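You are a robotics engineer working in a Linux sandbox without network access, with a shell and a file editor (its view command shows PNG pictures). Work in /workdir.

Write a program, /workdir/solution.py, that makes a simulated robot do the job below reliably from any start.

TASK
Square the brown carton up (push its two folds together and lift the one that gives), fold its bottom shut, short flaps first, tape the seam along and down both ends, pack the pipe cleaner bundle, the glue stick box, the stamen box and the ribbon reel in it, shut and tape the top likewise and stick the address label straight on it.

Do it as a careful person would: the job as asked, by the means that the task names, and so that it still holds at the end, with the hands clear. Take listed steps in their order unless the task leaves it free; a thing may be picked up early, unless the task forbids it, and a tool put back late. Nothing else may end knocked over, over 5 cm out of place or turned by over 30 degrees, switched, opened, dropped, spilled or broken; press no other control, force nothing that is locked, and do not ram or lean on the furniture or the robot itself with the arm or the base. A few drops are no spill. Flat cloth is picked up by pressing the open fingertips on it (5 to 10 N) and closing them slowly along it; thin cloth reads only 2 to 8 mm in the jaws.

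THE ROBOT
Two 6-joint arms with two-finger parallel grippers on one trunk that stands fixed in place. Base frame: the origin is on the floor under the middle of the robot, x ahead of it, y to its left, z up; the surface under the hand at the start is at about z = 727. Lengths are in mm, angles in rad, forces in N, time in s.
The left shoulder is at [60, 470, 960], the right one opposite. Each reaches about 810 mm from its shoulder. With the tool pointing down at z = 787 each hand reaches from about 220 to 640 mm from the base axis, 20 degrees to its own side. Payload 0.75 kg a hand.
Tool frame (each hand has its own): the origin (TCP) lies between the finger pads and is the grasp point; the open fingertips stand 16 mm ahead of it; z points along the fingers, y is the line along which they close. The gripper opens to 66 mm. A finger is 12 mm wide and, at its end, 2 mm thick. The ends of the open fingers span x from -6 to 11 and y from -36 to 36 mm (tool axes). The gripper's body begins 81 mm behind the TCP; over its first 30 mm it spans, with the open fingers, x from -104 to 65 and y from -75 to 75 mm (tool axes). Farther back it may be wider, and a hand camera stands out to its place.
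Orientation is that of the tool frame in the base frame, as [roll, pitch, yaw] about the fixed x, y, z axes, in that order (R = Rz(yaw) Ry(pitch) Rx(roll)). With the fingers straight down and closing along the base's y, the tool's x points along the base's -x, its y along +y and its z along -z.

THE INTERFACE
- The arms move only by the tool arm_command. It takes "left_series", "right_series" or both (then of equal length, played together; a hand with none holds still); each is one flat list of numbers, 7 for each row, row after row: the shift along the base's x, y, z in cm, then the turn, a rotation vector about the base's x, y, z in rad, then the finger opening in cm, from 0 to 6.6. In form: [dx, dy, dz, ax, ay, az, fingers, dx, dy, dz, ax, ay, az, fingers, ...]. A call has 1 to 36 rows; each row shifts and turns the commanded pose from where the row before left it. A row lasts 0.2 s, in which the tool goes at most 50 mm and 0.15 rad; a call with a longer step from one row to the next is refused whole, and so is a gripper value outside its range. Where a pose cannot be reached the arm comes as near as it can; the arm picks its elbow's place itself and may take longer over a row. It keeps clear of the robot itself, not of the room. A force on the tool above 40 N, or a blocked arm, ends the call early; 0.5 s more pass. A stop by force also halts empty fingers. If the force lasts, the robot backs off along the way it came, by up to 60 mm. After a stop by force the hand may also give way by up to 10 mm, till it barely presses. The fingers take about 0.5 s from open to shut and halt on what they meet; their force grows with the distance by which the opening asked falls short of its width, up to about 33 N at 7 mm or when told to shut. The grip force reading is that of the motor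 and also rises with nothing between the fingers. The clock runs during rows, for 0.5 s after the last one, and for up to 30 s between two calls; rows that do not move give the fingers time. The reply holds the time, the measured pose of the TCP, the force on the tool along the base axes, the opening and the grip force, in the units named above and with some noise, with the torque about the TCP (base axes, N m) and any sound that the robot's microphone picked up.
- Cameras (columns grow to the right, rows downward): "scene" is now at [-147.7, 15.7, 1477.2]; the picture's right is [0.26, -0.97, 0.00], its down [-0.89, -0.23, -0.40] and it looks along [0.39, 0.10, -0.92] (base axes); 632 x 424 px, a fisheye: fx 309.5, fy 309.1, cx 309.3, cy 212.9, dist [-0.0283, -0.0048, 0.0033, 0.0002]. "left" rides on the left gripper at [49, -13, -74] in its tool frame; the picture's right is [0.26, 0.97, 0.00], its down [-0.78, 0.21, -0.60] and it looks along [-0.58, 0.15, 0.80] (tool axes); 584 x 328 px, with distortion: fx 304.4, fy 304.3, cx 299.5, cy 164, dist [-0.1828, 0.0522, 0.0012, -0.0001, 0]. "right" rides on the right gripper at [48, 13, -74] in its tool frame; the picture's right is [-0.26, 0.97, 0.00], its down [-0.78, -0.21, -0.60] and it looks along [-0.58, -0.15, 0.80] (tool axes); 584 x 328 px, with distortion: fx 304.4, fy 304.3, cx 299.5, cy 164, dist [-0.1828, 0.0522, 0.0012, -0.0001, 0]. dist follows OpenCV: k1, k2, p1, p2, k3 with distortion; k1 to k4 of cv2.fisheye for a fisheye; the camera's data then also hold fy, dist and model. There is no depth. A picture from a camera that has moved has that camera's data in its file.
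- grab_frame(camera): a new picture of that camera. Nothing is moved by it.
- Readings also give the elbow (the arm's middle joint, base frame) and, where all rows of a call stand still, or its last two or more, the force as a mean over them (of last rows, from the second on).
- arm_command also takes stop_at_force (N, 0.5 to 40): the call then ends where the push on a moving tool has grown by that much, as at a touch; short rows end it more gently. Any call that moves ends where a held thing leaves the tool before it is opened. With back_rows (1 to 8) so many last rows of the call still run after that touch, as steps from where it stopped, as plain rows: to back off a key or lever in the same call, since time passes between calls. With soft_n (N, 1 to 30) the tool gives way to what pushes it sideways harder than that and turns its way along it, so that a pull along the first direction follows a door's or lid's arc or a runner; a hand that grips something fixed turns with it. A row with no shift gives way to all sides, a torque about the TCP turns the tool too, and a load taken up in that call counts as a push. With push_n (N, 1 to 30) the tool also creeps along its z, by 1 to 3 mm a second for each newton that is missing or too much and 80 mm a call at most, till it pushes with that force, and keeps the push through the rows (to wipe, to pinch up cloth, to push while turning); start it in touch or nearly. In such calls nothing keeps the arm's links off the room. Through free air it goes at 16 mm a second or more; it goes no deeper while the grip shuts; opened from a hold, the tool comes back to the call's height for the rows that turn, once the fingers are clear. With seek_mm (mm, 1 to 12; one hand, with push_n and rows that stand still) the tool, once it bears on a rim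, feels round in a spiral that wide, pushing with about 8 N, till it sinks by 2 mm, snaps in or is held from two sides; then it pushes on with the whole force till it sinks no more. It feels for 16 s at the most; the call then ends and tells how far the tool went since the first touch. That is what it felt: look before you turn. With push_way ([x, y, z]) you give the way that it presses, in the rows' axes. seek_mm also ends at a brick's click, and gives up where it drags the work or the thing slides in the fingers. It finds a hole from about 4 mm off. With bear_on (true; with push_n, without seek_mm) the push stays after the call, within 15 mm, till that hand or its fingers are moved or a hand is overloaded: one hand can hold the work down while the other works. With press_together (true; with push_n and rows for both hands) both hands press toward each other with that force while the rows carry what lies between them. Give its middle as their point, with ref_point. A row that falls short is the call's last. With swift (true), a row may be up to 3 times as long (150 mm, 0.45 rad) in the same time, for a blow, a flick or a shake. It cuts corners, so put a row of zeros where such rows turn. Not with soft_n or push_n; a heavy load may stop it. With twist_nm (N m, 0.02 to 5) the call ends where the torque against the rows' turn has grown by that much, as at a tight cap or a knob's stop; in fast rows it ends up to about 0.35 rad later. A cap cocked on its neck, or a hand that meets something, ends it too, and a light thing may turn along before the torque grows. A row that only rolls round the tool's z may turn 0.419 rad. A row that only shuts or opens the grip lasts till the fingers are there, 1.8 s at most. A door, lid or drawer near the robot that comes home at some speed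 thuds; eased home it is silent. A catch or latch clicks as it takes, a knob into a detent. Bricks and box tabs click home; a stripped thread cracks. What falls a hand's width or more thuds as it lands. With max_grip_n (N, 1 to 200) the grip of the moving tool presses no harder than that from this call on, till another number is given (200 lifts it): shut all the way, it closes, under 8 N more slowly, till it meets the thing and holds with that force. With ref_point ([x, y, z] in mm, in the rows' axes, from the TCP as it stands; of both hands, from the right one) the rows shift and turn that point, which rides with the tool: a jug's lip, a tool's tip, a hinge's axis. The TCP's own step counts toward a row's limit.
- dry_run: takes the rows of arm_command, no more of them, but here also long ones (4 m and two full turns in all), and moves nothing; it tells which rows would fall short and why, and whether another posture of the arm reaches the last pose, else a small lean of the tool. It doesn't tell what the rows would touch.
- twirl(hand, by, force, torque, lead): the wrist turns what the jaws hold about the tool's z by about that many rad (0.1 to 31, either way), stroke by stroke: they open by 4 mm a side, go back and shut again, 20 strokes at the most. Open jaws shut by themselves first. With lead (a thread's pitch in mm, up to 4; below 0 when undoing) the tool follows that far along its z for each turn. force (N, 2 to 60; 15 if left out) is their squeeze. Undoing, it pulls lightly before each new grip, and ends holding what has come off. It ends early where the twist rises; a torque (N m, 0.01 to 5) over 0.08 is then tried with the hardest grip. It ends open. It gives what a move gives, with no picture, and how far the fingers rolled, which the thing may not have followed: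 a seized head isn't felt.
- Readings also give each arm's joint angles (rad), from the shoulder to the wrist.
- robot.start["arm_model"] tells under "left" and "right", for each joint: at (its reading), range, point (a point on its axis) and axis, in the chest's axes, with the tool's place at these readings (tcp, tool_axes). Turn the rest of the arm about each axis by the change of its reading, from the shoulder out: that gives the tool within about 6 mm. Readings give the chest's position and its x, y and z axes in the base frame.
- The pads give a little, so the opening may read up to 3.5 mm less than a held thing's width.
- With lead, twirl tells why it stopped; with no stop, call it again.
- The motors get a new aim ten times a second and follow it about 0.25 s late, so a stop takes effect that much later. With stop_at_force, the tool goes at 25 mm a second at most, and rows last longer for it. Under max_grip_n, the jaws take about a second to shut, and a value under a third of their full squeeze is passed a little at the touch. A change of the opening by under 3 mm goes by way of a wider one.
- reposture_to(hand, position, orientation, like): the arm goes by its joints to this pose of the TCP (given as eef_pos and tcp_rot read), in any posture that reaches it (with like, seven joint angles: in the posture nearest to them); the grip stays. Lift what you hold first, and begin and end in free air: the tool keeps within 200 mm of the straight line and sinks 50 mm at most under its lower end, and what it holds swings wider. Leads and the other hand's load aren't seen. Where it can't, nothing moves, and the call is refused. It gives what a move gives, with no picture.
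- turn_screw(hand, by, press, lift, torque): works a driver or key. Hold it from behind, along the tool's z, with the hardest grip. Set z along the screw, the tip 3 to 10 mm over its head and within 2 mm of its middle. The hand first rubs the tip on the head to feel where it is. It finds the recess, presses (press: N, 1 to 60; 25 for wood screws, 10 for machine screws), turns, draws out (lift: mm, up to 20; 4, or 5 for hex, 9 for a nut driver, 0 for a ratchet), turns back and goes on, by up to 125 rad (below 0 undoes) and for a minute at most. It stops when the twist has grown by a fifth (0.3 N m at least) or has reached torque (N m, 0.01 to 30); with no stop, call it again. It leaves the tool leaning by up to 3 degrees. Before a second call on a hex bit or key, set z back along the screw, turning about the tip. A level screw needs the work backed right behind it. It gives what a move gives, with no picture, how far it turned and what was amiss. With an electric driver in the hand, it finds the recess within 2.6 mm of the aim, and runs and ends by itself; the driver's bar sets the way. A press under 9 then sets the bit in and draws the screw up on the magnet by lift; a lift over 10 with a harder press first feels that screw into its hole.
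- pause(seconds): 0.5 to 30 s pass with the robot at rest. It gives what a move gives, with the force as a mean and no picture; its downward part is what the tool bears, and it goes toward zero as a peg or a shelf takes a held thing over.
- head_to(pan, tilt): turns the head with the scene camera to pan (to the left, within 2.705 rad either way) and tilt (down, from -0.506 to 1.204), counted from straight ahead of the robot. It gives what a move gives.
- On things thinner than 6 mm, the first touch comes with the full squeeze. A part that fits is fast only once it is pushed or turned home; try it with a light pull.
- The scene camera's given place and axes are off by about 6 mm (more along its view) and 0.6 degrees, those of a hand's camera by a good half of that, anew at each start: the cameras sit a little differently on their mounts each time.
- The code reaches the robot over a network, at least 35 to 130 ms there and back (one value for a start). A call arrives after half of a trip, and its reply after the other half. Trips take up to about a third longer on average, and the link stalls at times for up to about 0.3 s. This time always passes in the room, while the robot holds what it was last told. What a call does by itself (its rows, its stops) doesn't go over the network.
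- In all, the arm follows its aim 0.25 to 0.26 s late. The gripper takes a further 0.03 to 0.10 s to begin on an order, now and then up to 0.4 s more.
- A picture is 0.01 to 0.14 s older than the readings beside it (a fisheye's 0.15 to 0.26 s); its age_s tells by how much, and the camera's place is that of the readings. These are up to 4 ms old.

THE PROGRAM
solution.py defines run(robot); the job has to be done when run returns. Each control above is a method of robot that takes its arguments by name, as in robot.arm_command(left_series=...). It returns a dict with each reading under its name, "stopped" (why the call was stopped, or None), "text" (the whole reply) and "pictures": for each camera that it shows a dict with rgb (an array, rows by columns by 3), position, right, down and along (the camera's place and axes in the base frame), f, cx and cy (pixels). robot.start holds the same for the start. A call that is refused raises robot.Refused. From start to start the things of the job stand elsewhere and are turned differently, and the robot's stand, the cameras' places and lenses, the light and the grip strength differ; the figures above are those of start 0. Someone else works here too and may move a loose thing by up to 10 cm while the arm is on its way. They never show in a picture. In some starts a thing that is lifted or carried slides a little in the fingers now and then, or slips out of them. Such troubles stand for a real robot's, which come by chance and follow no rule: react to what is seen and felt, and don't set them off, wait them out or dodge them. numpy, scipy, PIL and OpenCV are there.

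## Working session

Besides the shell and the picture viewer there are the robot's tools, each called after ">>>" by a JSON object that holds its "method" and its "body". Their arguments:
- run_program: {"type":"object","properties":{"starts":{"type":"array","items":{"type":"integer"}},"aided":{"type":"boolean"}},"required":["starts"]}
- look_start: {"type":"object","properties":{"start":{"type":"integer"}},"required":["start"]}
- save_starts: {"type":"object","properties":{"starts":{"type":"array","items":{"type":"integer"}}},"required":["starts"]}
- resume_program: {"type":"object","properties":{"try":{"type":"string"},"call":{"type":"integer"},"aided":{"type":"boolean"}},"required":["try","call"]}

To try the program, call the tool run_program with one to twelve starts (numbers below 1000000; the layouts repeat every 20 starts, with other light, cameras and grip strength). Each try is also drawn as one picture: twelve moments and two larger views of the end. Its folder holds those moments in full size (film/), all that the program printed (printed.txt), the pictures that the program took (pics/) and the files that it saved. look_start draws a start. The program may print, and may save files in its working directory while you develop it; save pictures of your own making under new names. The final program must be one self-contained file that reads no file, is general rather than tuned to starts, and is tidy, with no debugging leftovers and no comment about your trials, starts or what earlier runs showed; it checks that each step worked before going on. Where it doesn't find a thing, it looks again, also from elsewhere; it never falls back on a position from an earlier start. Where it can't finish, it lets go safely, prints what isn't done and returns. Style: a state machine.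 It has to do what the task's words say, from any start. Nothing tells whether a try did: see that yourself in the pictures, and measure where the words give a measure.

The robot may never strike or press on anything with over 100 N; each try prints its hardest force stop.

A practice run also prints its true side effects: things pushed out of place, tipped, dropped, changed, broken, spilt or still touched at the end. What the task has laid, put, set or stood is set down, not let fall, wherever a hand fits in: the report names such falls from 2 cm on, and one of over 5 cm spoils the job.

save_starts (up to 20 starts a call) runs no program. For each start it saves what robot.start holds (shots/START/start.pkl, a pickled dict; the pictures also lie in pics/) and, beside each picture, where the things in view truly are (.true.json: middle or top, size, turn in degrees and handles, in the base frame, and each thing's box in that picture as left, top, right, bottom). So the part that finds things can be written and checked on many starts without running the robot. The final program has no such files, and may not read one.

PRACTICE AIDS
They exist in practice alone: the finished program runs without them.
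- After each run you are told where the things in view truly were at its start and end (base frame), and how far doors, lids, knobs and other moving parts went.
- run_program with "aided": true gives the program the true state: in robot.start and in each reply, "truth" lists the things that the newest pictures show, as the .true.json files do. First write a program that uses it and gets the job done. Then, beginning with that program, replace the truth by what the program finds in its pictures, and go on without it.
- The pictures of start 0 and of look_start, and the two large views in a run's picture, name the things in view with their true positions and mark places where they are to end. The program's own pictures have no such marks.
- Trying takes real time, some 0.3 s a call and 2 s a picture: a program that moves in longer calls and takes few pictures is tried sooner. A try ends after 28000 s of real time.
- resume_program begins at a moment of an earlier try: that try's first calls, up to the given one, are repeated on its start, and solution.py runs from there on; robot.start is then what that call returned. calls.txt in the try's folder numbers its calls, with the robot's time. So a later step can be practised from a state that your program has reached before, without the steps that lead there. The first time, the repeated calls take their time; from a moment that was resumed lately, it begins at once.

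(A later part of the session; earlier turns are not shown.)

```bash
cd /workdir/dev; cat src/30_things.py src/35_carton.py
```

```text
# ----------------------------------------------------- things on the table

TABLE, MAT = 725.0, 727.0
Part = namedtuple("Part", "outline low high colours")
# period is the turn that leaves a shape the same. bulk lists the room that it takes, as
# (x, y, length, width, low, high), where that is more than its first part.
Shape = namedtuple("Shape", "parts period bulk", defaults=(None,))
Block = namedtuple("Block", "place half top bottom", defaults=(0,))


def gaps(points, blocks):
    """Each point's distance from the nearest of the blocks; below zero inside one."""
    least = np.full(len(points), math.inf)
    for place, half, top, bottom in blocks:
        local = (points - at_height(place, (top + bottom) / 2)) @ rz(place[2])
        beyond = abs(local) - (*half, (top - bottom) / 2)
        least = np.minimum(least, np.linalg.norm(np.maximum(beyond, 0), axis=1)
                           + np.minimum(beyond.max(1), 0))
    return least


def gap(points, blocks):
    return gaps(points, blocks).min()


def oblong(length, width, x=0.0, y=0.0):
    return np.array([(1, -1), (1, 1), (-1, 1), (-1, -1)]) * (length / 2, width / 2) + (x, y)


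def disc(radius, x=0.0, y=0.0):
    return np.array([(x + radius * cos(a), y + radius * sin(a)) for a in range(0, 360, 12)])


FLAT_CARTON = np.array([(126, -177.5), (126, 30), (126, 177), (-126, 177), (-126, 30), (-126, -177.5)])
# The gun's origin is its roller and its x runs from the handle to the roller.
SHAPES = {
    "mat": Shape([Part(oblong(350, 420), 0.5, 2, "slate pale")], 180),
    "flat carton": Shape([Part(FLAT_CARTON, 3.5, (15, 8, 11, 8, 15, 15), "brown orange")], 180),
    "pipe cleaner bundle": Shape([Part(oblong(137, 36), 3, 25, "lilac pink white")], 180),
    "glue stick box": Shape([Part(oblong(105, 34), 1, 18, "blue pale")], 180),
    "stamen box": Shape([Part(oblong(48, 48), 1, 28, "pink")], 90),
    "ribbon reel": Shape([Part(disc(24), 2, 26, "red pink")], 0),
    "label": Shape([Part(oblong(90, 62), 75, 75.5, "white")], 180, 
                   [(38, 0, 120, 120, -50, 76), (-33, 0, 24, 62, 62, 76)]),
    "tape gun": Shape([Part(disc(37, -103.3, 59.6), 54, 54, "blue pale slate"),
                       Part(oblong(130, 20, -228, 31.4), 14, 42, "blue pale slate")], 360,
                      [(-103, 56, 104, 114, -50, 59), (-20, 15, 66, 60, -50, 59), (-226, 32, 136, 24, -50, 47)]),
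}


class Thing:
    """A shape lying on the table at place = (x, y, yaw)."""

    def __init__(self, name, place=(0, 0, 0), floor=TABLE):
        self.name, self.shape = name, SHAPES[name]
        self.place, self.floor = vec(*place), floor
        self.score = 0.0

    @property
    def p(self):
        return at_height(self.place, self.floor)

    @property
    def yaw(self):
        return self.place[2]

    @property
    def R(self):
        return rz(self.yaw)

    @property
    def radius(self):
        return max(np.linalg.norm(part.outline, axis=1).max() for part in self.shape.parts)

    @property
    def size(self):
        part = self.shape.parts[0]
        return vec(*np.ptp(part.outline, axis=0), np.max(part.high))

    def blocks(self):
        return [Block(at_height(self.p + rz(self.yaw) @ (x, y, 0), self.yaw),
                      (length / 2, width / 2), self.floor + high, self.floor + low)
                for x, y, length, width, low, high
                in self.shape.bulk or [(0, 0, *self.size[:2], -50, self.size[2])]]

    def footprint(self, margin=0):
        points, out = self.rim(self.shape.parts[0], self.p, count=32)
        return (points + margin * out) * (1, 1, 0) + Z * self.floor

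    def rim(self, part, eye, places=None, count=48):
        """Points on a part's silhouette as seen from an eye, and their outward
        directions, for one place or an array of places."""
        places = self.place if places is None else places
        corners = part.outline @ (1, 1j)
        sides = np.roll(corners, -1) - corners
        ends = np.cumsum(abs(sides))
        along = (np.arange(count) + 0.5) / count * ends[-1]
        k = np.searchsorted(ends, along)
        turn = np.exp(1j * np.radians(places[..., 2:]))
        ways = sides[k] / abs(sides[k]) * turn
        points = ((corners[k] + sides[k]) * turn - (ends[k] - along) * ways
                  + places[..., :1] + 1j * places[..., 1:2])
        facing = ((eye[0] + 1j * eye[1] - points) / ways).imag < 0
        z = self.floor + np.where(facing, part.low, np.broadcast_to(part.high, len(sides))[k])
        return np.stack([points.real, points.imag, z], -1), np.stack([ways.imag, -ways.real, 0 * z], -1)

    def match(self, camera, places, margin):
        """Up to 1, for a silhouette that has the thing's colours just inside it and
        not just outside. What is hidden counts neither way."""
        total, chance = 0, 0 if self.radius > 200 else 0.5
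        for part in self.shape.parts:
            points, out = self.rim(part, camera.p, places, 36)
            image = np.dstack([camera.colour(part.colours), camera.clear])
            inner, outer = (sample(image, camera.project(points + k * out)) for k in (-margin, margin))
            total += (((inner - outer)[..., 0] - chance) * inner[..., 1] * outer[..., 1]).mean(-1)
        return total / len(self.shape.parts) / (1 - chance)

    def edges(self, camera, window):
        """Where the picture shows the silhouette, up to window mm from where it is
        expected: points in the thing's frame, their pixels, and normals in the picture."""
        found = []
        for part in self.shape.parts:
            points, out = self.rim(part, camera.p, count=int(30 + self.radius / 2.5))
            pixels = camera.project(points)
            normals = (camera.project(points + np.cross(Z, out)) - pixels) @ [[0, 1], [-1, 0]]
            normals /= np.linalg.norm(normals, axis=1, keepdims=True) + 1e-9
            scale = ((camera.project(points + out) - pixels) * normals).sum(1)
            normals *= np.sign(scale)[:, None]
            span = max(2.0, window * camera.focal[0] / np.linalg.norm(points - camera.p, axis=1).mean())
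            steps = np.arange(-span - 3, span + 3.1, 0.5)
            lines = pixels[:, None] + steps[:, None] * normals[:, None]
            rgb, own, clear = (sample(image, lines) for image in
                               (camera.rgb, camera.colour(part.colours), camera.clear))
            slope = np.linalg.norm(rgb[:, 8:-4] - rgb[:, 4:-8], axis=2)
            fitting = own[:, :-12] * (clear - own)[:, 12:] > 0.6
            best = (slope * fitting)[:, 1:-1].argmax(1) + 1
            each = np.arange(len(best))
            before, peak, after = (slope[each, best + k] for k in (-1, 0, 1))
            good = (fitting[each, best] & (peak > np.maximum(before, after)) & (peak > 15)
                    & ((points - camera.p) @ camera.R[:, 2] > 30))
            at = steps[best + 6] + 0.25 * (after - before) / np.maximum(2 * peak - before - after, 1e-3)
            found.append(np.hstack([(points - self.p) @ rz(self.yaw),
                                    pixels + at[:, None] * normals, normals])[good])
        return np.vstack(found)


def edge_errors(camera, place, floor, edges):
    points = at_height(place, floor) + edges[:, :3] @ rz(place[2]).T
    return ((camera.project(points) - edges[:, 3:5]) * edges[:, 5:]).sum(1)


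def refine(thing, cameras):
    """Settle a thing's place on its edges in the pictures."""
    for window in (9, 5, 3):
        seen, start = [thing.edges(camera, window) for camera in cameras], thing.place
        thing.place = least_squares(
            lambda place: np.concatenate([edge_errors(camera, place, thing.floor, edges)
                                          for camera, edges in zip(cameras, seen)]
                                         + [(place - start) / 15]),
            start, loss="cauchy", f_scale=window / 4).x
    thing.score = max(thing.match(camera, thing.place, 9) for camera in cameras)
    return thing


def find(name, cameras, middle, spread, yaws=None, taken=()):
    """The best place for a thing within spread of a middle; its score says how good it is."""
    thing = Thing(name)
    spots = lattice(*(np.arange(m - s, m + s + 1, 7) for m, s in zip(middle, np.broadcast_to(spread, 2))))
    spots = spots[gaps(np.insert(spots, 2, TABLE, axis=1), taken) > 5]
    if not len(spots):
        return thing
    part = thing.shape.parts[0]
    anchor = part.outline.mean(0) @ (1, 1j)
    if name not in ("mat", "flat carton"):
        near = spots[:, None] + np.vstack([disc(15)[::5], disc(35)[::3]])
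        near = np.dstack([near, np.full(near.shape[:2], TABLE + np.max(part.high))])
        amount = sum(sample(c.colour(part.colours), c.project(near)).mean(1) for c in cameras)
        spots = spots[amount >= min(0.15, amount.max())]
    first, last = yaws or (0, thing.shape.period)
    best = -math.inf
    for yaw in np.arange(first, last + 1, 700 / thing.radius):
        back = anchor * np.exp(1j * math.radians(yaw))
        places = np.column_stack([spots - (back.real, back.imag), np.full(len(spots), yaw)])
        scores = sum(thing.match(camera, places, 7) for camera in cameras)
        if scores.max() > best:
            best, thing.place = scores.max(), places[scores.argmax()]
    return refine(thing, cameras)


# ------------------------------------------------------------- calibration

Shot = namedtuple("Shot", "name camera readings")
ARM_DOUBT = vec(0.015, 0.015, 0.015, 0.015, 0.04, 0.08, 3, 3, 3, 0.005, 0.005, 0.005)
SCENE_DOUBT = vec(6, 6, 10, 0.01, 0.01, 0.01)
FINGER_CORNERS = np.array([(7.1, -33.4, 16.2), (7.1, 33.4, 16.2)])


def fingertips(cameras, mount):
    """The pixels of the open fingers' corners, which stay put while all else moves."""
    mean = np.mean([camera.rgb[..., 0] for camera in cameras], axis=0).astype(np.uint8)
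    pixels = []
    for inward, guess in zip((1, -1), cameras[0].placed(*mount[:2]).project(FINGER_CORNERS)):
        u, v = guess.astype(int) - 32
        dark = cv2.threshold(mean[v:v + 76, u:u + 64], 0, 1, cv2.THRESH_BINARY_INV | cv2.THRESH_OTSU)[1]
        labels = cv2.connectedComponents(dark, connectivity=4)[1]
        finger = np.argwhere(labels == np.bincount(labels[dark > 0]).argmax())[:, ::-1]
        ahead = finger @ (inward, -1.3)
        pixels.append(finger[ahead > ahead.max() - 1.5].mean(0) + (u, v))
    return np.array(pixels)


def calibrate(rig, shots, things):
    """Fit the joints' offsets, the cameras' mounts and the things' places to the
    edges in all shots. Gives the number of edge points that each camera agrees with."""
    mounts = {hand: arm.mount for hand, arm in rig.arms.items()}
    views = {hand: [shot.camera for shot in shots if shot.name == hand] for hand in HANDS}
    tips = {hand: fingertips(views[hand], mounts[hand]) for hand in HANDS}
    starts = np.array([thing.place for thing in things])
    doubt = np.concatenate([ARM_DOUBT, ARM_DOUBT, SCENE_DOUBT, np.tile((20, 20, 5), len(things))])

    def apply(unknowns):
        left, right, scene, moves = np.split(unknowns * doubt, (12, 24, 30))
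        for (hand, arm), v in zip(rig.arms.items(), (left, right)):
            arm.offset = v[:6]
            arm.mount = Pose(mounts[hand].p + v[6:9], rotmat(v[9:]) @ mounts[hand].R)
        rig.scene_shift, rig.scene_turn = scene[:3], rotmat(scene[3:])
        for thing, place in zip(things, starts + moves.reshape(-1, 3)):
            thing.place = place
        return [rig.locate(*shot) for shot in shots]

    def errors(unknowns, seen):
        of_edges = [np.concatenate([edge_errors(camera, thing.place, thing.floor, edges)
                                    for thing, edges in zip(things, found) if len(edges)] + [[]])
                    for camera, found in zip(apply(unknowns), seen)]
        of_tips = [views[hand][0].placed(*arm.mount[:2]).project(FINGER_CORNERS) - tips[hand]
                   for hand, arm in rig.arms.items()]
        return of_edges + [np.repeat(of_tips, 40) / 3]

    unknowns = np.zeros(len(doubt))
    for window in (40, 30, 20, 12, 8, 5, 3, 3):
        seen = [[thing.edges(camera, window) for thing in things] for camera in apply(unknowns)]
        now = np.concatenate(errors(unknowns, seen))
        slopes = np.array([np.concatenate(errors(unknowns + nudge, seen)) - now
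                           for nudge in np.eye(len(doubt)) * 1e-3]).T * 1e3
        step = np.zeros(len(doubt))
        for scale in np.geomspace(window, window / 4, 8):
            weights = 0.1 / (scale**2 + (now + slopes @ step) ** 2)
            step = -np.linalg.solve(slopes.T * weights @ slopes + np.eye(len(doubt)),
                                    slopes.T @ (weights * now) + unknowns)
        unknowns = unknowns + step
    agreed = Counter()
    for shot, left_over in zip(shots, errors(unknowns, seen)):
        agreed[shot.name] += int((abs(left_over) < 1).sum())
    return agreed


# -------------------------------------------------------- the carton, set up

HALF_WIDTH, HALF_LENGTH, CARD, FLAP = 76.7, 107.0, 3.5, 75.5
# Each wall's outward direction, its distance from the middle, half its width and half its height.
WALLS = {"near": (-X, HALF_WIDTH, HALF_LENGTH, 51), "far": (X, HALF_WIDTH, HALF_LENGTH, 51),
         "left": (Y, HALF_LENGTH, HALF_WIDTH, 47), "right": (-Y, HALF_LENGTH, HALF_WIDTH, 47)}
LONG_FLAP = {"left": "near", "right": "far"}           # the one that each hand works


class Carton:
    """The squared carton, on its open flaps (stilts) or on its shut bottom. Its frame
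    has y along the seam and its origin level with the upper long flaps' hinges.
    flaps holds the upper flaps' angles from upright, inward."""

    def __init__(self, place, stilts, flaps=()):
        self.place, self.stilts = vec(*place), stilts
        self.flaps = dict.fromkeys(WALLS, 0.0) | dict(flaps)
        self.score = 0.0

    @property
    def R(self):
        return rz(self.place[2])

    @property
    def top(self):
        return at_height(self.place, MAT + 102 + (FLAP if self.stilts else CARD / 2))

    @property
    def middle(self):
        return self.top - 51 * Z

    def at(self, x, y, z):
        return self.top + self.R @ vec(x, y, z)

    def on_flap(self, name, angle, radius, off=0, y=0):
        """The point at a radius from a flap's hinge and off mm outside it, at an angle."""
        out, distance, _, height = WALLS[name]
        return self.at(*out * (distance - radius * sin(angle) + off * cos(angle)) + Y * y
                       + Z * (height - 51 + radius * cos(angle) + off * sin(angle)))

    def blocks(self):
        spread = FLAP * sin(max(0, -min(self.flaps.values())))
        return [Block(self.place, (HALF_WIDTH + CARD + wider, HALF_LENGTH + CARD),
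                      self.top[2] + CARD + FLAP * max(cos(self.flaps[name]) for name in names))
                for wider, names in ((0, HANDS), (spread, LONG_FLAP.values()))]

    def panels(self):
        """The upper flaps and then the sides below them, each as a corner and two edges."""
        upper, rest = [], []
        for name, (out, distance, width, height) in WALLS.items():
            across, angle = np.cross(Z, out), self.flaps[name]
            hinge = out * (distance + 1) + Z * (height - 51)
            upper.append((hinge - across * (width - 2), across * 2 * (width - 2),
                          FLAP * (Z * cos(angle) - out * sin(angle))))
            rest.append((hinge - across * width, across * 2 * width, Z * (MAT - self.top[2] - hinge[2])))
        return np.array(upper + rest)

    def lines(self, eye):
        """Points on the panels' edges that an eye sees, in the carton's frame, with each
        edge's direction and the direction into its panel."""
        panels, found = self.panels(), []
        for (corner, a, b), angle in itertools.zip_longest(panels, self.flaps.values(), fillvalue=0):
            sides = [(corner + b, a, -b), (corner, b, a), (corner + a, b, -a)]
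            if abs(angle) > 25:
                sides.append((corner, a, b))
            for start, way, inward in sides:
                shares = np.arange(4, norm(way), 8)[:, None] / norm(way)
                found.append(np.broadcast_arrays(start + shares * way, unit(way), unit(inward)))
        points, ways, inward = np.hstack(found)
        rays = (eye - self.top) @ self.R - points
        rays /= np.linalg.norm(rays, axis=1, keepdims=True)
        seen = np.ones(len(points), bool)
        for corner, a, b in panels:
            normal = np.cross(a, b)
            ahead = (corner - points) @ normal / (rays @ normal + 1e-9)
            hit = points + ahead[:, None] * rays - corner
            seen &= ~((ahead > 4) & (abs(hit @ a / (a @ a) - 0.5) < 0.5)
                      & (abs(hit @ b / (b @ b) - 0.5) < 0.5))
        return points[seen], ways[seen], inward[seen]

    def match(self, camera, places, stride=1):
        """For each place, how well each point of the carton's edges agrees with the picture."""
        points, ways, inward = (some[::stride] for some in self.lines(camera.p))
        turns = Rotation.from_euler("z", places[:, 2:], degrees=True).as_matrix().transpose(0, 2, 1)
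        tops = np.column_stack([places[:, :2], np.full(len(places), self.top[2])])[:, None]
        pixels, onward, inside = (camera.project(tops + some @ turns)
                                  for some in (points, points + ways, points + 8 * inward))
        along = onward - pixels
        along /= np.linalg.norm(along, axis=-1, keepdims=True)
        slopes = sample(camera.slopes, pixels)
        contrast = np.linalg.norm(slopes[..., :2] * along[..., 1:] - slopes[..., 2:] * along[..., :1],
                                  axis=-1)
        foreign = sample(camera.colour("slate pale blue"), inside)
        return (contrast / (contrast + 5) - 0.3 - 0.5 * foreign) * sample(camera.clear, pixels)

    def fit(self, camera, spread=20, turn=8, swing=20):
        """Settle the place and the flaps' angles on a picture."""
        for spread, turn, swing, step in ((spread, turn, swing, 4), (4, 2, min(swing, 8), 1),
                                          (1, 0.5, 0, 0.5)):
            shifts = np.arange(-spread, spread + 0.1, step)
            places = self.place + lattice(shifts, shifts, np.arange(-turn, turn + 0.1, step / 2))
            scores = np.concatenate([self.match(camera, some, 1 + spread // 30).sum(1)
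                                     for some in np.array_split(places, len(places) // 1500 + 1)])
            self.place = places[scores.argmax()]
            for name, angle in self.flaps.items():
                tried = {}
                for self.flaps[name] in angle + np.arange(-swing, swing + 0.1, 2):
                    tried[self.flaps[name]] = self.match(camera, self.place[None]).sum()
                self.flaps[name] = max(tried, key=lambda a: tried[a] - abs(a - angle) / 50)
        agreement = self.match(camera, self.place[None])
        self.score = agreement.sum() / max(np.count_nonzero(agreement), 80)
        return self


CREASE = vec(0, -30, 0)                      # the flat carton's crease on the mat, from its middle
FOLD_RADIUS = {"left": 210, "right": 150}    # from that crease to each fold


class Tube(Carton):
    """The carton on its side, opened by an angle. Its place is that of the flat carton."""

    def __init__(self, place, angle):
        super().__init__(place, False)
        self.flaps, self.angle = {}, angle
        self.across = Y * FOLD_RADIUS["left"]
        self.upward = vec(0, -cos(angle), sin(angle)) * FOLD_RADIUS["right"]

    @property
    def top(self):
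        return at_height(self.place, MAT + CARD)

    @property
    def middle(self):
        return self.at(*CREASE + (self.across + self.upward) / 2)

    def blocks(self):
        return [Block(at_height(self.middle, self.place[2]),
                      (51 + FLAP, HALF_LENGTH + CARD + abs(self.upward[1]) / 2),
                      MAT + 3 * CARD + self.upward[2])]

    def panels(self):
        ways = (self.across, self.upward, -self.across, -self.upward)
        return np.array([(CREASE + end - way + CARD * np.cross(unit(way), X), way, X * side * (depth + FLAP))
                         for end, way, depth in zip(np.cumsum(ways, axis=0), ways, (51, 47) * 2)
                         for side in (1, -1)])
```

```bash
cd /workdir/dev; cat src/40_bench.py src/45_items.py
```

```text
# ---------------------------------------------------------------- the bench

ITEMS = ("pipe cleaner bundle", "glue stick box", "stamen box", "ribbon reel")
HEAD_POSES = ((-0.2, 0.9), (-0.5, 0.85), (0.15, 0.95))
PARKED = {hand: Pose(vec(225, 530 * SIDE[hand], 1050), aim(0, 90), OPEN) for hand in HANDS}
OVERVIEWS = ({"left": (330, 60), "right": (470, -570)}, {"left": (460, 260), "right": (350, -220)})
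# Where things are looked for (middle, spread, yaws), and the score that counts as found.
Search = namedtuple("Search", "middle spread yaws needed")
SEARCHES = {"mat": Search((400, -230), (130, 220), (-3, 3), 0.05),
            "flat carton": Search((420, -260), (160, 210), (-56, 56), 0.35),
            "tape gun": Search((480, -560), (200, 200), (-50, 70), 0.48),
            "label": Search((520, 110), (160, 260), (-45, 45), 0.5),
            **dict.fromkeys(ITEMS, Search((420, -100), (240, 520), None, 0.5))}


class Bench:
    """Where things are on the table, and moves that keep clear of them."""

    def __init__(self, rig):
        self.rig = rig
        self.things = {}
        self.carton = None

    def floor_at(self, point):
        mat = self.things.get("mat")
        return MAT if mat and gap(at_height(point, TABLE)[None], mat.blocks()) < 0 else TABLE

    def blocks(self, *ignored):
        mat = self.things.get("mat")
        found = [Block(ZERO, PLATFORM[-1, :2] + 5, PLATFORM[-1, 2] + 3)]
        if mat:                                    # the leaflet stands behind the mat
            found.append(Block(mat.place + X * 280, (50, 260), 960))
        if self.carton and "carton" not in ignored:
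            found += self.carton.blocks()
        return found + [block for name, thing in self.things.items()
                        if name not in (*ignored, "mat") for block in thing.blocks()]

    def fly(self, targets, *ignored):
        """Bring hands to their poses, high enough over everything on the way."""
        blocks, ups, overs = self.blocks(*ignored), {}, {}
        for hand, target in targets.items():
            arm = self.rig.arms[hand]
            for level in np.arange(TABLE + 35, 1020, 25):
                ups[hand], overs[hand] = (arm.raised(pose, level) for pose in (arm.goal, target))
                if all(gap(arm.points(pose), blocks) > 10
                       for pose in arm.swing(ups[hand], overs[hand], 20)):
                    break
        if any(norm(ups[hand].p - self.rig.arms[hand].goal.p) > 1 for hand in targets):
            self.rig.move(ups, step=25)
        self.rig.travel(overs)
        if any(norm(overs[hand].p - targets[hand].p) > 1 for hand in targets):
            self.rig.move(targets, step=25, trim=True)

    def park(self, *hands):
        away = {hand: PARKED[hand] for hand in hands or HANDS
                if norm(self.rig.arms[hand].goal.p - PARKED[hand].p) > 30
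                and not self.rig.arms[hand].loaded}
        if away:
            self.fly(away)

    def turn_head(self, pan, tilt):
        self.rig.take(self.rig.robot.head_to(pan=pan, tilt=tilt))

    def view_from(self, hand, point, distance):
        """A pose from which a hand's camera looks down on a point."""
        arm = self.rig.arms[hand]
        for pitch, roll in ((55, 155), (45, 155), (70, 90), (80, 0)):
            pose = reach(point, aim(heading_of(point - arm.shoulder), pitch, roll), OPEN,
                         arm.mount.p + distance * arm.mount.R[:, 2])
            if arm.can_reach(pose):
                return pose
        raise OutOfReach(f"the {hand} camera cannot look at {point.round()}")

    def viewpoints(self):
        """Pictures of the table, from one place after another."""
        self.park()
        yield [self.rig.picture("scene")]
        free = [hand for hand, arm in self.rig.arms.items() if not arm.loaded]
        for points in OVERVIEWS:
            self.fly({hand: self.view_from(hand, vec(*points[hand], TABLE), 400) for hand in free})
            yield [self.rig.picture(hand) for hand in free]
        self.park()
        for pose in HEAD_POSES[1:]:
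            self.turn_head(*pose)
            camera = self.rig.picture("scene")
            self.turn_head(*HEAD_POSES[0])
            yield [camera]

    def spot(self, name, cameras, search=None):
        """Find a thing in pictures and note its place. False if it isn't there."""
        search = search or SEARCHES[name]
        rivals = [block for other, thing in self.things.items() if name in ITEMS
                  and other not in (name, "mat", "flat carton") for block in thing.blocks()]
        thing = find(name, cameras, *search[:3], rivals)
        if name in ITEMS and self.floor_at(thing.p) != thing.floor:
            thing.floor = MAT
            refine(thing, cameras)
        if thing.score > search.needed:
            self.things[name] = thing
        return thing.score > search.needed

    def look_for(self, *names):
        """Find things anew. Gives the first picture taken for it."""
        cameras = []
        for more in self.viewpoints():
            cameras += more
            names = [name for name in names if not self.spot(name, cameras)]
            if not names:
                return cameras[0]
        raise Trouble("cannot find the " + " or the ".join(names))

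    def see_flat(self, camera):
        """Settle the flat carton's place by its edges, as its colour is much like the table's."""
        flat = self.things["flat carton"]
        guesses = (flat.place, find(flat.name, [camera], *SEARCHES[flat.name][:3]).place)
        tube = max((Tube(place, 2).fit(camera, 32, 12, 0) for place in guesses), key=lambda tube: tube.score)
        if tube.score < 0.2:
            raise Trouble("cannot find the flat carton")
        flat.place = tube.place
        return flat.place

    def see_tube(self):
        """Settle the place of the carton on its side, and how far it is opened."""
        camera, place = self.rig.picture("scene"), self.carton.place
        for angles, spread, turn in ((range(75, 100, 3), 20, 6), (range(5, 105, 5), 36, 14),
                                     (range(66, 100, 8), 112, 20)):
            tube = max((Tube(place, angle).fit(camera, spread, turn, 0) for angle in angles),
                       key=lambda tube: tube.score)
            if tube.score > 0.3 and tube.angle != 75:
                break
        if tube.score < 0.27:
            raise Trouble("the carton does not look as it should")
        self.carton = tube

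    def see_taped(self):
        """Whether the carton's upper flaps lie shut with tape along the seam."""
        camera = self.rig.picture("scene")
        shut = Carton(self.carton.place, self.carton.stilts, dict.fromkeys(WALLS, 90)).fit(camera, 28, 10, 0)
        seam = shut.top + lattice((-5, 5), range(-95, 96, 10), (CARD / 2,)) @ shut.R.T
        taped = sample(camera.colour("orange"), camera.project(seam)).mean()
        if taped > 0.3:
            self.carton = shut
        return taped > 0.85

    def see_carton(self, swing=0):
        """Settle the carton's place, and its flaps within swing, on a new picture."""
        camera = self.rig.picture("scene")
        for spread, turn in ((32, 10), (112, 30)):
            carton = copy.deepcopy(self.carton).fit(camera, spread, turn, swing)
            if carton.score > 0.27:
                self.carton = carton
                return camera
        raise Trouble("the carton does not look as it should")


# ------------------------------------------------------------ loose things

GRIP_DEPTH = 13
# Sideways leans, the jaws' play and the share off the middle, from the plain grip to the cramped one.
GRIP_STYLES = (((0,), 24, 0), ((0,), 12, 0), ((-13, 13), 24, 0), ((-13, 13), 12, 0), ((0, -13, 13), 12, 0.4))
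Grasp = namedtuple("Grasp", "hand pose")
# Each item's place in the carton, and how the hand stands there to fit between the flaps.
Slot = namedtuple("Slot", "x y headings pitch lean")
SLOTS = dict(zip(ITEMS, (Slot(0, -56, (0, 180), 86, -18), Slot(0, 55, (0, 180), 86, 18),
                         Slot(-33, 0, (180,), 78, 0), Slot(33, 0, (0,), 78, 0))))


def grip_pose(item, turn, pitch, lean, play, back):
    """Open jaws across the top of an item, back of its middle by a share of its overlength."""
    length, width, height = item.size
    frame = rz(item.yaw + turn)
    tip = vec(back * (width - length), 0, max(height - GRIP_DEPTH + 6 * cos(pitch), 5 + abs(lean) / 3))
    return reach(item.p + frame @ tip, frame @ rx(lean) @ aim(0, pitch), min(OPEN, width + play))


def hover(pose):
    return shifted(pose, pose.R @ (20, 0, -75))


class Handler:
    """Picks items up and sets them down."""

    def __init__(self, bench):
        self.bench, self.rig = bench, bench.rig
        self.taken_at = None

    def grasps(self, item, extra=(), hands=HANDS, pitches=(90, 70, 52, 39)):
        """The ways to grip an item that leave room round the hand, the best first."""
        blocks = self.bench.blocks(item.name, *["carton"] * bool(extra)) + list(extra)
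        for leans, play, back in GRIP_STYLES:
            found = []
            for pitch, hand, lean, turn in itertools.product(pitches, hands, leans,
                                                             range(0, 360, item.shape.period or 30)):
                arm, pose = self.rig.arms[hand], grip_pose(item, turn, pitch, lean, play, back)
                if arm.can_reach(pose, hover(pose)):
                    room = gap(np.vstack([arm.points(pose), hand_points(hover(pose))]), blocks)
                    if room > 3:
                        merit = min(room, 12) + pitch / 10 - abs(arm.inverse(pose)[5])
                        found.append((merit, Grasp(hand, pose)))
            yield from (grasp for _, grasp in sorted(found, key=lambda entry: -entry[0]))

    def pick(self, name, grasp):
        """Look at an item from close by and grip it. Gives the item and the hand's pose."""
        hand, planned = grasp.hand, self.bench.things[name]
        self.bench.park(*(other for other in HANDS if other != hand))
        self.bench.fly({hand: hover(grasp.pose)})
        close_by = Search(planned.p[:2], 14, (planned.yaw - 8, planned.yaw + 8), 0.4)
        if not self.bench.spot(name, [self.rig.picture(hand)], close_by):
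            raise Trouble(f"the {name} is no longer where it was")
        item = self.bench.things[name]
        if not item.shape.period:
            item.place[2] = planned.yaw
        pose = carried(grasp.pose, planned, item)
        self.rig.move({hand: shifted(pose, -30 * pose.R[:, 2])}, trim=True)
        self.rig.move({hand: pose}, step=10)
        self.rig.move({hand: pose._replace(grip=0)}, hold=6, max_grip_n=18)
        if self.rig.width(hand) < 12:
            raise Trouble(f"the fingers missed the {name}")
        del self.bench.things[name]
        self.rig.arms[hand].carry((item.footprint() - pose.p) @ pose.R, 0.5)
        self.taken_at = pose._replace(grip=0)
        return item, self.taken_at

    def put(self, hand, pose):
        """Lower what a hand holds till it is borne, and let go of it."""
        self.rig.lower(hand, shifted(pose, -1.5 * Z))
        self.rig.release(hand, 9)

    def put_back(self, hand):
        self.bench.fly({hand: shifted(self.taken_at, Z * 35)})
        self.put(hand, self.taken_at)

    def free_places(self, item, camera, zones):
        """Places for an item on bare table or mat and outside the zones, the nearest first."""
        blocks = self.bench.blocks(item.name) + list(zones)
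        bare = camera.colour("brown orange slate")
        mat = self.bench.things["mat"].blocks()
        places = lattice(range(250, 580, 15), range(-560, 330, 15), (0, 90, 45, -45))
        for place in sorted(places, key=lambda place: norm(place[:2] - item.p[:2]) + abs(place[2]) / 3):
            there = Thing(item.name, place, self.bench.floor_at(place))
            if gap(there.footprint(), blocks) > 22:
                around = np.vstack([there.footprint(margin) for margin in (-10, 10, 28)])
                unknown = around[gaps(around, blocks + item.blocks() + mat) > 28]
                if not len(unknown) or sample(bare, camera.project(unknown)).mean() > 0.97:
                    yield there

    def shift(self, name, camera, zones, suits):
        """Move an item to the nearest free place that suits. False if there is no way to."""
        item = self.bench.things[name]
        grasps = list(self.grasps(item))
        for there in filter(suits, self.free_places(item, camera, zones) if grasps else ()):
            for grasp, turn in itertools.product(grasps, range(0, 360, item.shape.period or 45)):
                goal = Thing(name, there.place + Z * turn, there.floor)
                end = carried(grasp.pose, item, goal)
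                if (abs(wrap(goal.yaw - item.yaw)) <= 90 and self.rig.arms[grasp.hand].can_reach(end)
                        and gap(self.rig.arms[grasp.hand].points(end), self.bench.blocks(name)) > 8):
                    item, pose = self.pick(name, grasp)
                    end = carried(pose, item, goal)
                    self.bench.fly({grasp.hand: shifted(end, Z * 35)})
                    self.put(grasp.hand, end)
                    self.bench.things[name] = goal
                    self.rig.back_off(grasp.hand, 50)
                    return True
        return False

    def packing_grasps(self, item):
        return self.grasps(item, hands=("right",), pitches=(SLOTS[item.name].pitch,))

    def stowed(self, item, pose):
        """The pose in which a hand that grips an item like this sets it down in its slot."""
        slot, carton = SLOTS[item.name], self.bench.carton
        turn, lean = heading_of(pose.R[:, 1]) - 90 - item.yaw, math.degrees(math.asin(pose.R[2, 1]))
        tilt, heading = min(((slot.lean - lean * cos(heading), heading) for heading in slot.headings),
                            key=lambda way: round(abs(way[0])))
        floor = MAT + CARD * (2 if slot.y else 1) + item.size[1] / 2 * abs(sin(tilt))
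        return carried(pose, item, Pose(at_height(carton.at(slot.x, slot.y, 0), floor),
                                        carton.R @ rx(tilt) @ rz(heading - turn)))

    def pack(self, name, grasp):
        end = self.stowed(*self.pick(name, grasp))
        above = shifted(end, Z * 190)
        self.bench.fly({"right": above})
        self.rig.move({"right": shifted(end, Z * 125)}, step=20, trim=True)
        self.put("right", end)
        self.rig.move({"right": above._replace(grip=None)}, step=22)

    def see_packed(self, names):
        """Those of the items that show in their slots."""
        carton = self.bench.carton
        self.bench.fly({"right": self.bench.view_from("right", at_height(carton.top, MAT), 330)})
        camera, seen = self.rig.picture("right"), []
        for name in names:
            slot, part = SLOTS[name], SHAPES[name].parts[0]
            around = lattice(range(-24, 25, 4), range(-24, 25, 4), (part.high - 98,)) + (slot.x, slot.y, 0)
            if sample(camera.colour(part.colours), camera.project(carton.top + around @ carton.R.T)).mean() > 0.15:
                seen.append(name)
        return seen
```

```bash
cd /workdir/dev; cat src/50_fold.py
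```

```text
# ---------------------------------------------------- squaring and folding

DRAG_POINT, DRAG_PIVOT = 135, 330


def chisel(place, hand, angle=0.0, out=0.0, up=0.0):
    """The pose that sets a shut hand's edge on its fold, raised by an angle about the crease."""
    radius = FOLD_RADIUS[hand]
    local = CREASE + (0, SIDE[hand] * (radius * cos(angle) + out), radius * sin(angle) + up)
    axes = (aim(np.clip(-80, place[2] - 100, place[2] - 75), 56 - angle / 2.3, -90) if hand == "left"
            else aim(place[2] + 90, 64, 90))
    return reach(at_height(place, MAT + CARD) + rz(place[2]) @ local, axes, 0,
                 (0, 2 * np.sign(axes[2, 1]), 16))


def dragged(place, side, shift):
    """Where the flat carton ends when a point near one of its folds is dragged."""
    along = rz(place[2])[:, 1] * side
    point = at_height(place, 0) + along * DRAG_POINT
    for _ in range(6):
        along = unit(along * DRAG_PIVOT + shift / 6)
    return at_height(point + shift - along * DRAG_POINT, heading_of(along * side) - 90)


def squaring_room(start, end):
    """The room for dragging the flat carton, and for the left hand at its fold."""
    room = [Block(end + rz(end[2]) @ (-4, 200, 0), (20, 24), 900)]
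    if norm(end - start):
        room += [Block(on_way, (126, 180), 900) for on_way in ((start + end) / 2, end)]
    return room


def both(pose_of, *steps):
    """For each hand, the poses that a function gives for the steps."""
    return {hand: [pose_of(hand, *np.atleast_1d(step)) for step in steps] for hand in HANDS}


def inward(yaw, force):
    return {hand: -SIDE[hand] * force * rz(yaw)[:, 1] for hand in HANDS}


RELAXED = inward(0, 0)


class Folder:
    """Two-handed moves on the carton."""

    def __init__(self, bench):
        self.bench, self.rig = bench, bench.rig

    def hindrance(self, place, margin=0):
        """By how many mm in all the flat carton at a place is short of reach or room."""
        outline = at_height(place, MAT) + np.insert(FLAT_CARTON, 2, 0, axis=1) @ rz(place[2]).T
        blocks = self.bench.blocks("flat carton", *ITEMS)
        beyond = max(self.rig.arms["left"].stretch(chisel(place, "left", angle)) - most
                     for angle, most in ((0, 572), (55, 588)))
        return sum(max(0, lack) for lack in (
            margin + beyond, margin + 192 - outline[:, 0].min(),
            margin - gap(Thing("flat carton", place).footprint(), blocks),
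            *(3 - gap(hand_points(chisel(place, hand, 1, 12 + margin)), blocks) for hand in HANDS)))

    def plan_drag(self, place):
        """The side and the shift of a short drag that helps most and meets few items."""
        items = [self.bench.things[name].footprint() for name in ITEMS]

        def cost(drag):
            end = dragged(place, *drag)
            met = sum(gap(item, squaring_room(place, end)) < 8 for item in items)
            return 20 * self.hindrance(end, 8) + norm(drag[1]) + abs(end[2] - 5) + 120 * met

        shifts = lattice(range(-140, 141, 20), range(-60, 141, 20), (0,))
        sides = [side for side in (1, -1) if place[0] - side * sin(place[2]) * DRAG_POINT > min(255, place[0] - 1)]
        return min(itertools.product(sides, shifts[np.linalg.norm(shifts, axis=1) > 15]), key=cost)

    def drag(self, place, side, shift):
        point = at_height(place, MAT + 2 * CARD + 1.5) + rz(place[2])[:, 1] * side * DRAG_POINT
        arm, blocks = self.rig.arms["right"], self.bench.blocks("flat carton")
        pose = max((reach(point, aim(heading, 85), 0) for heading in (40, 0, 90)),
                   key=lambda pose: min(20, *(gap(arm.points(shifted(pose, k * shift)), blocks) for k in (0, 1))))
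        self.bench.fly({"right": shifted(pose, Z * 30)})
        self.rig.lower("right", pose, 6)
        self.rig.move({"right": pose}, rows=2, push={"right": 3 * unit(shift) - 6 * Z})
        self.rig.move({"right": shifted(pose, shift * 1.1)}, step=8)
        self.rig.move({"right": shifted(pose, shift * 1.1)}, rows=2, push=RELAXED)
        self.bench.things["flat carton"].place = dragged(place, side, shift)
        self.rig.back_off("right", 50)

    def square(self, tube, nudge):
        """Push the folds together, lift the right one, and hold the creases bent well past
        square, as they spring back. nudge sets the fingers higher on the folds."""
        rig, yaw, opened = self.rig, tube.place[2], tube.angle
        ups = {"left": nudge + 1.5 + 1.5 * (opened > 12), "right": nudge + 0.6 - 5 * (opened > 12)}

        def folds(hand, left, right, up=0, out=0):
            angle = left if hand == "left" else right
            return chisel(tube.place, hand, angle, out, ups[hand] + up * (angle > 0))

        def span():
            left, right = (arm.pose() for arm in rig.arms.values())
            return norm(left.p - right.p + 16 * (left.R - right.R)[:, 2])

        def give_up(angle, why):
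            rig.move(both(folds, (0, angle), (0, opened), (0, opened, 0, 15)), step=10, push=RELAXED)
            raise Trouble(why)

        self.bench.fly({hand: shifted(folds(hand, 0, opened, 0, 12 + opened / 5), 30 * Z) for hand in HANDS},
                       "flat carton")
        wanted = {hand: folds(hand, 0, opened).p[2] for hand in HANDS}
        for _ in range(4):
            rig.move(both(folds, (0, opened, 0, 11 + opened / 8)), step=6)
            rig.move(both(folds, (0, opened, 0, 1)), step=4)
            errors = {hand: rig.arms[hand].pose().p[2] - wanted[hand] for hand in HANDS}
            if max(map(abs, errors.values())) < 1.2 + opened / 30:
                break
            for hand in HANDS:
                ups[hand] -= 0.8 * errors[hand]
        if opened < 24:
            rig.move(both(folds, (0, opened)), rows=5, push=inward(yaw, 9))
            flat = span()
            if flat < 340:
                give_up(opened, "a finger slipped past its fold")
            rig.move(both(folds, (0, opened + 6)), step=2)
            rig.move(both(folds, (0, 30, 4)), step=6, push=inward(yaw, 7))
            if span() > flat - 3:
                give_up(15, "the carton stayed flat")
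        if opened < 50:
            rig.move(both(folds, (0, 45, 6), (0, 58, 8)), step=8, push=inward(yaw, 3))
        rig.move(both(folds, (0, max(opened + 3, 70), 6)), rows=3, step=8, push=inward(yaw, 2.5))
        rig.move(both(folds, (15, 72, 4), (30, 73, 4), (43, 78, 3), (56, 84, 2)), step=10, hold=30)
        rig.move(both(folds, (43, 78, 2), (30, 75, 2), (18, 75, 1)), step=10, push=inward(yaw, 0.5))
        rig.move(both(folds, (9, 82), (1, 88)), step=8, push=RELAXED)
        rig.move({"left": [folds("left", 1, 0, 0, 20), folds("left", 12, 0, 0, 45)],
                  "right": folds("right", 0, 88, 0, 50)}, step=10)

    def stand_by(self):
        """Both hands high beside the carton, where they don't hide it."""
        middle = self.bench.carton.middle
        self.bench.fly({hand: Pose(vec(350, middle[1] + 250 * SIDE[hand], 1000),
                                   aim(-80 * SIDE[hand], 45), OPEN) for hand in HANDS})

    def carry(self, goal, lift, rolls=(0, 0), force=8):
        """Clamp the carton by its end walls, between the left hand's two fingertips and the
        right one's shut tip. Lift it, take it to the goal, roll it and set it down."""
        rig, carton = self.rig, self.bench.carton
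        first, last = carton.place[2], goal.place[2]
        high = max(carton.middle[2], goal.middle[2]) + lift

        def clamp(hand, share, roll, z, out=-1):
            yaw = first + share * (last - first)
            frame, pitch = rz(yaw) @ ry(roll), np.interp(yaw, (5, 20), (44, 66)) * cos(roll)
            wall = frame[:, 1] * SIDE[hand] * (HALF_LENGTH + 2 + 5 * abs(sin(pitch)) + out)
            return reach(at_height(carton.middle + share * (goal.middle - carton.middle), z) + wall,
                         frame @ aim(-90 * SIDE[hand], pitch), OPEN if hand == "left" else 0)

        start, end = (0, rolls[0], carton.middle[2]), (1, rolls[1], goal.middle[2] - 1)
        self.bench.fly({hand: shifted(clamp(hand, *start, 35), 10 * Z) for hand in HANDS})
        rig.move(both(clamp, (*start, 15), start), step=8)
        rig.move(both(clamp, start), rows=5, push=inward(first, force))
        rig.move(both(clamp, (0, rolls[0], high)), step=12)
        rig.move(both(clamp, *((share, rolls[0], high) for share in np.linspace(0, 1, 9)[1:])), step=15,
                 push=inward(last, force))
        if np.ptp(rolls):
            rig.move(both(clamp, *((1, roll, high) for roll in np.linspace(*rolls, 13)[1:])), step=15)
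        rig.move(both(clamp, (1, rolls[1], min(high, end[2] + 12))), step=15)
        rig.move(both(clamp, end), step=3)
        self.bench.carton = goal
        rig.move(both(clamp, end), rows=5, push=RELAXED)
        rig.move(both(clamp, (*end, 12), (1, rolls[1], end[2] + 15, 45)), step=12)

    def fold_short_flaps(self):
        """Bend both short flaps well into the carton, as they spring back."""
        carton = self.bench.carton

        def finger(hand, angle, radius=50, off=3):
            pitch = np.interp(angle, (0, 90, 135), (15, 50, 64))
            return reach(carton.on_flap(hand, angle, radius, off),
                         carton.R @ aim(-90 * SIDE[hand], pitch, -90 * SIDE[hand]), 0)

        self.bench.fly({hand: finger(hand, 0, 50, 35) for hand in HANDS})
        for angles in ((0, 20, 40), (60, 75, 90, 105, 120, 135, 142)):
            push = {hand: force - 2 * Z * sin(angles[-1])
                    for hand, force in inward(carton.place[2], 2 * cos(angles[-1])).items()}
            self.rig.move(both(finger, *angles), step=8, hold=angles[-1] // 100 * 10, push=push)
        self.rig.move(both(finger, *range(120, 0, -20), (0, 80, 30)), step=15, push=RELAXED)
        carton.flaps.update(left=70, right=70)

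    def on_long_flap(self, hand, angle, radius=55, off=4, y=0, pitch=42):
        """A shut hand's tip on its long flap: the near one for the left hand."""
        carton, side = self.bench.carton, SIDE[hand]
        return reach(carton.on_flap(LONG_FLAP[hand], angle, radius, off, y * side),
                     carton.R @ aim(10 - 90 * side, pitch, -90 * side), 0)

    def fold_long_flaps(self):
        """Hold the short flaps down and roll each long flap over them by its end."""
        rig, carton = self.rig, self.bench.carton
        first = {hand: np.clip(carton.flaps[LONG_FLAP[hand]], -30, 0) for hand in HANDS}

        def jaws(hand, angle, grip, y=70):
            side = SIDE[hand]
            return reach(carton.on_flap(LONG_FLAP[hand], angle, 60, 0, y * side),
                         carton.R @ ry(side * angle) @ aim(-90 * side, 12, 90 - 90 * side), grip)

        def span(y, z):
            axes = carton.R @ aim(90, 67, -90)
            return reach(carton.at(6, y, z), axes, OPEN, (0, 35 * np.sign(axes[2, 1]), 16))

        def roll(hand, *angles, **options):
            rig.move({hand: [jaws(hand, angle, 0) for angle in angles]}, step=9, **options)

        def take(hand):
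            rig.move({hand: jaws(hand, first[hand], OPEN)}, step=20)
            rig.move({hand: jaws(hand, first[hand], 0)}, hold=4, max_grip_n=200)
            if not 1 < rig.width(hand) < 9:
                raise Trouble(f"the {LONG_FLAP[hand]} flap is not between the fingers")

        self.bench.fly({"left": jaws("left", first["left"], OPEN, 140), "right": span(0, 135)})
        take("left")
        rig.move({"right": span(50, 115)}, trim=True)
        rig.move({"right": [span(50, 32), span(44, -6)]}, step=12, push={"right": -2 * Z})
        roll("left", 0, 20, 40, push={"left": -Z})
        rig.move({"right": [span(44, 45), span(30, 100), span(-60, 140)]}, step=25, push=RELAXED)
        roll("left", 60, 78)
        roll("left", 60, 38, push=RELAXED)
        self.bench.fly({"right": jaws("right", first["right"], OPEN, 145)})
        take("right")
        roll("right", 0, 20, 40, 60, 78, push={"right": -Z})
        roll("right", 60, 38, push=RELAXED)
        rig.move(both(jaws, (38, 20)), hold=2)
        rig.move(both(jaws, (38, 20, 140)))
        carton.flaps.update(near=38, far=38, left=85, right=85)

    def crease_long_flaps(self):
        """Press both long flaps flat."""
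        self.bench.fly({hand: self.on_long_flap(hand, 10, 95, y=40) for hand in HANDS})
        self.rig.move(both(self.on_long_flap, (15, 60)), step=20)
        self.rig.move(both(self.on_long_flap, 30, 45, 60, 75, 90), step=8, hold=12,
                      push=dict.fromkeys(HANDS, -5 * Z))
        self.rig.move(both(self.on_long_flap, 75, 60, 45, 30, (15, 95)), step=12, push=RELAXED)
        self.bench.carton.flaps.update(near=44, far=44)

    def spread_long_flaps(self):
        """Bend both long flaps outward, to let a hand in between them."""
        def inside(hand, angle, radius=55):
            return self.on_long_flap(hand, angle, radius, -4, 45 * SIDE[hand], 60)

        out = self.bench.carton.R[:, 0]
        self.bench.fly({hand: inside(hand, 12, 105) for hand in HANDS})
        self.rig.move(both(inside, (15, 60)), step=15)
        for angles in ((0, -20, -40), (-60, -80, -100)):
            self.rig.move(both(inside, *angles), step=8, push={
                hand: 4 * (Z * sin(angles[-1]) - SIDE[hand] * out * cos(angles[-1])) for hand in HANDS})
        self.rig.move(both(inside, -80, -60, -40, (-15, 105)), step=12, push=RELAXED)
        self.bench.carton.flaps.update(near=-48, far=-48)
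```

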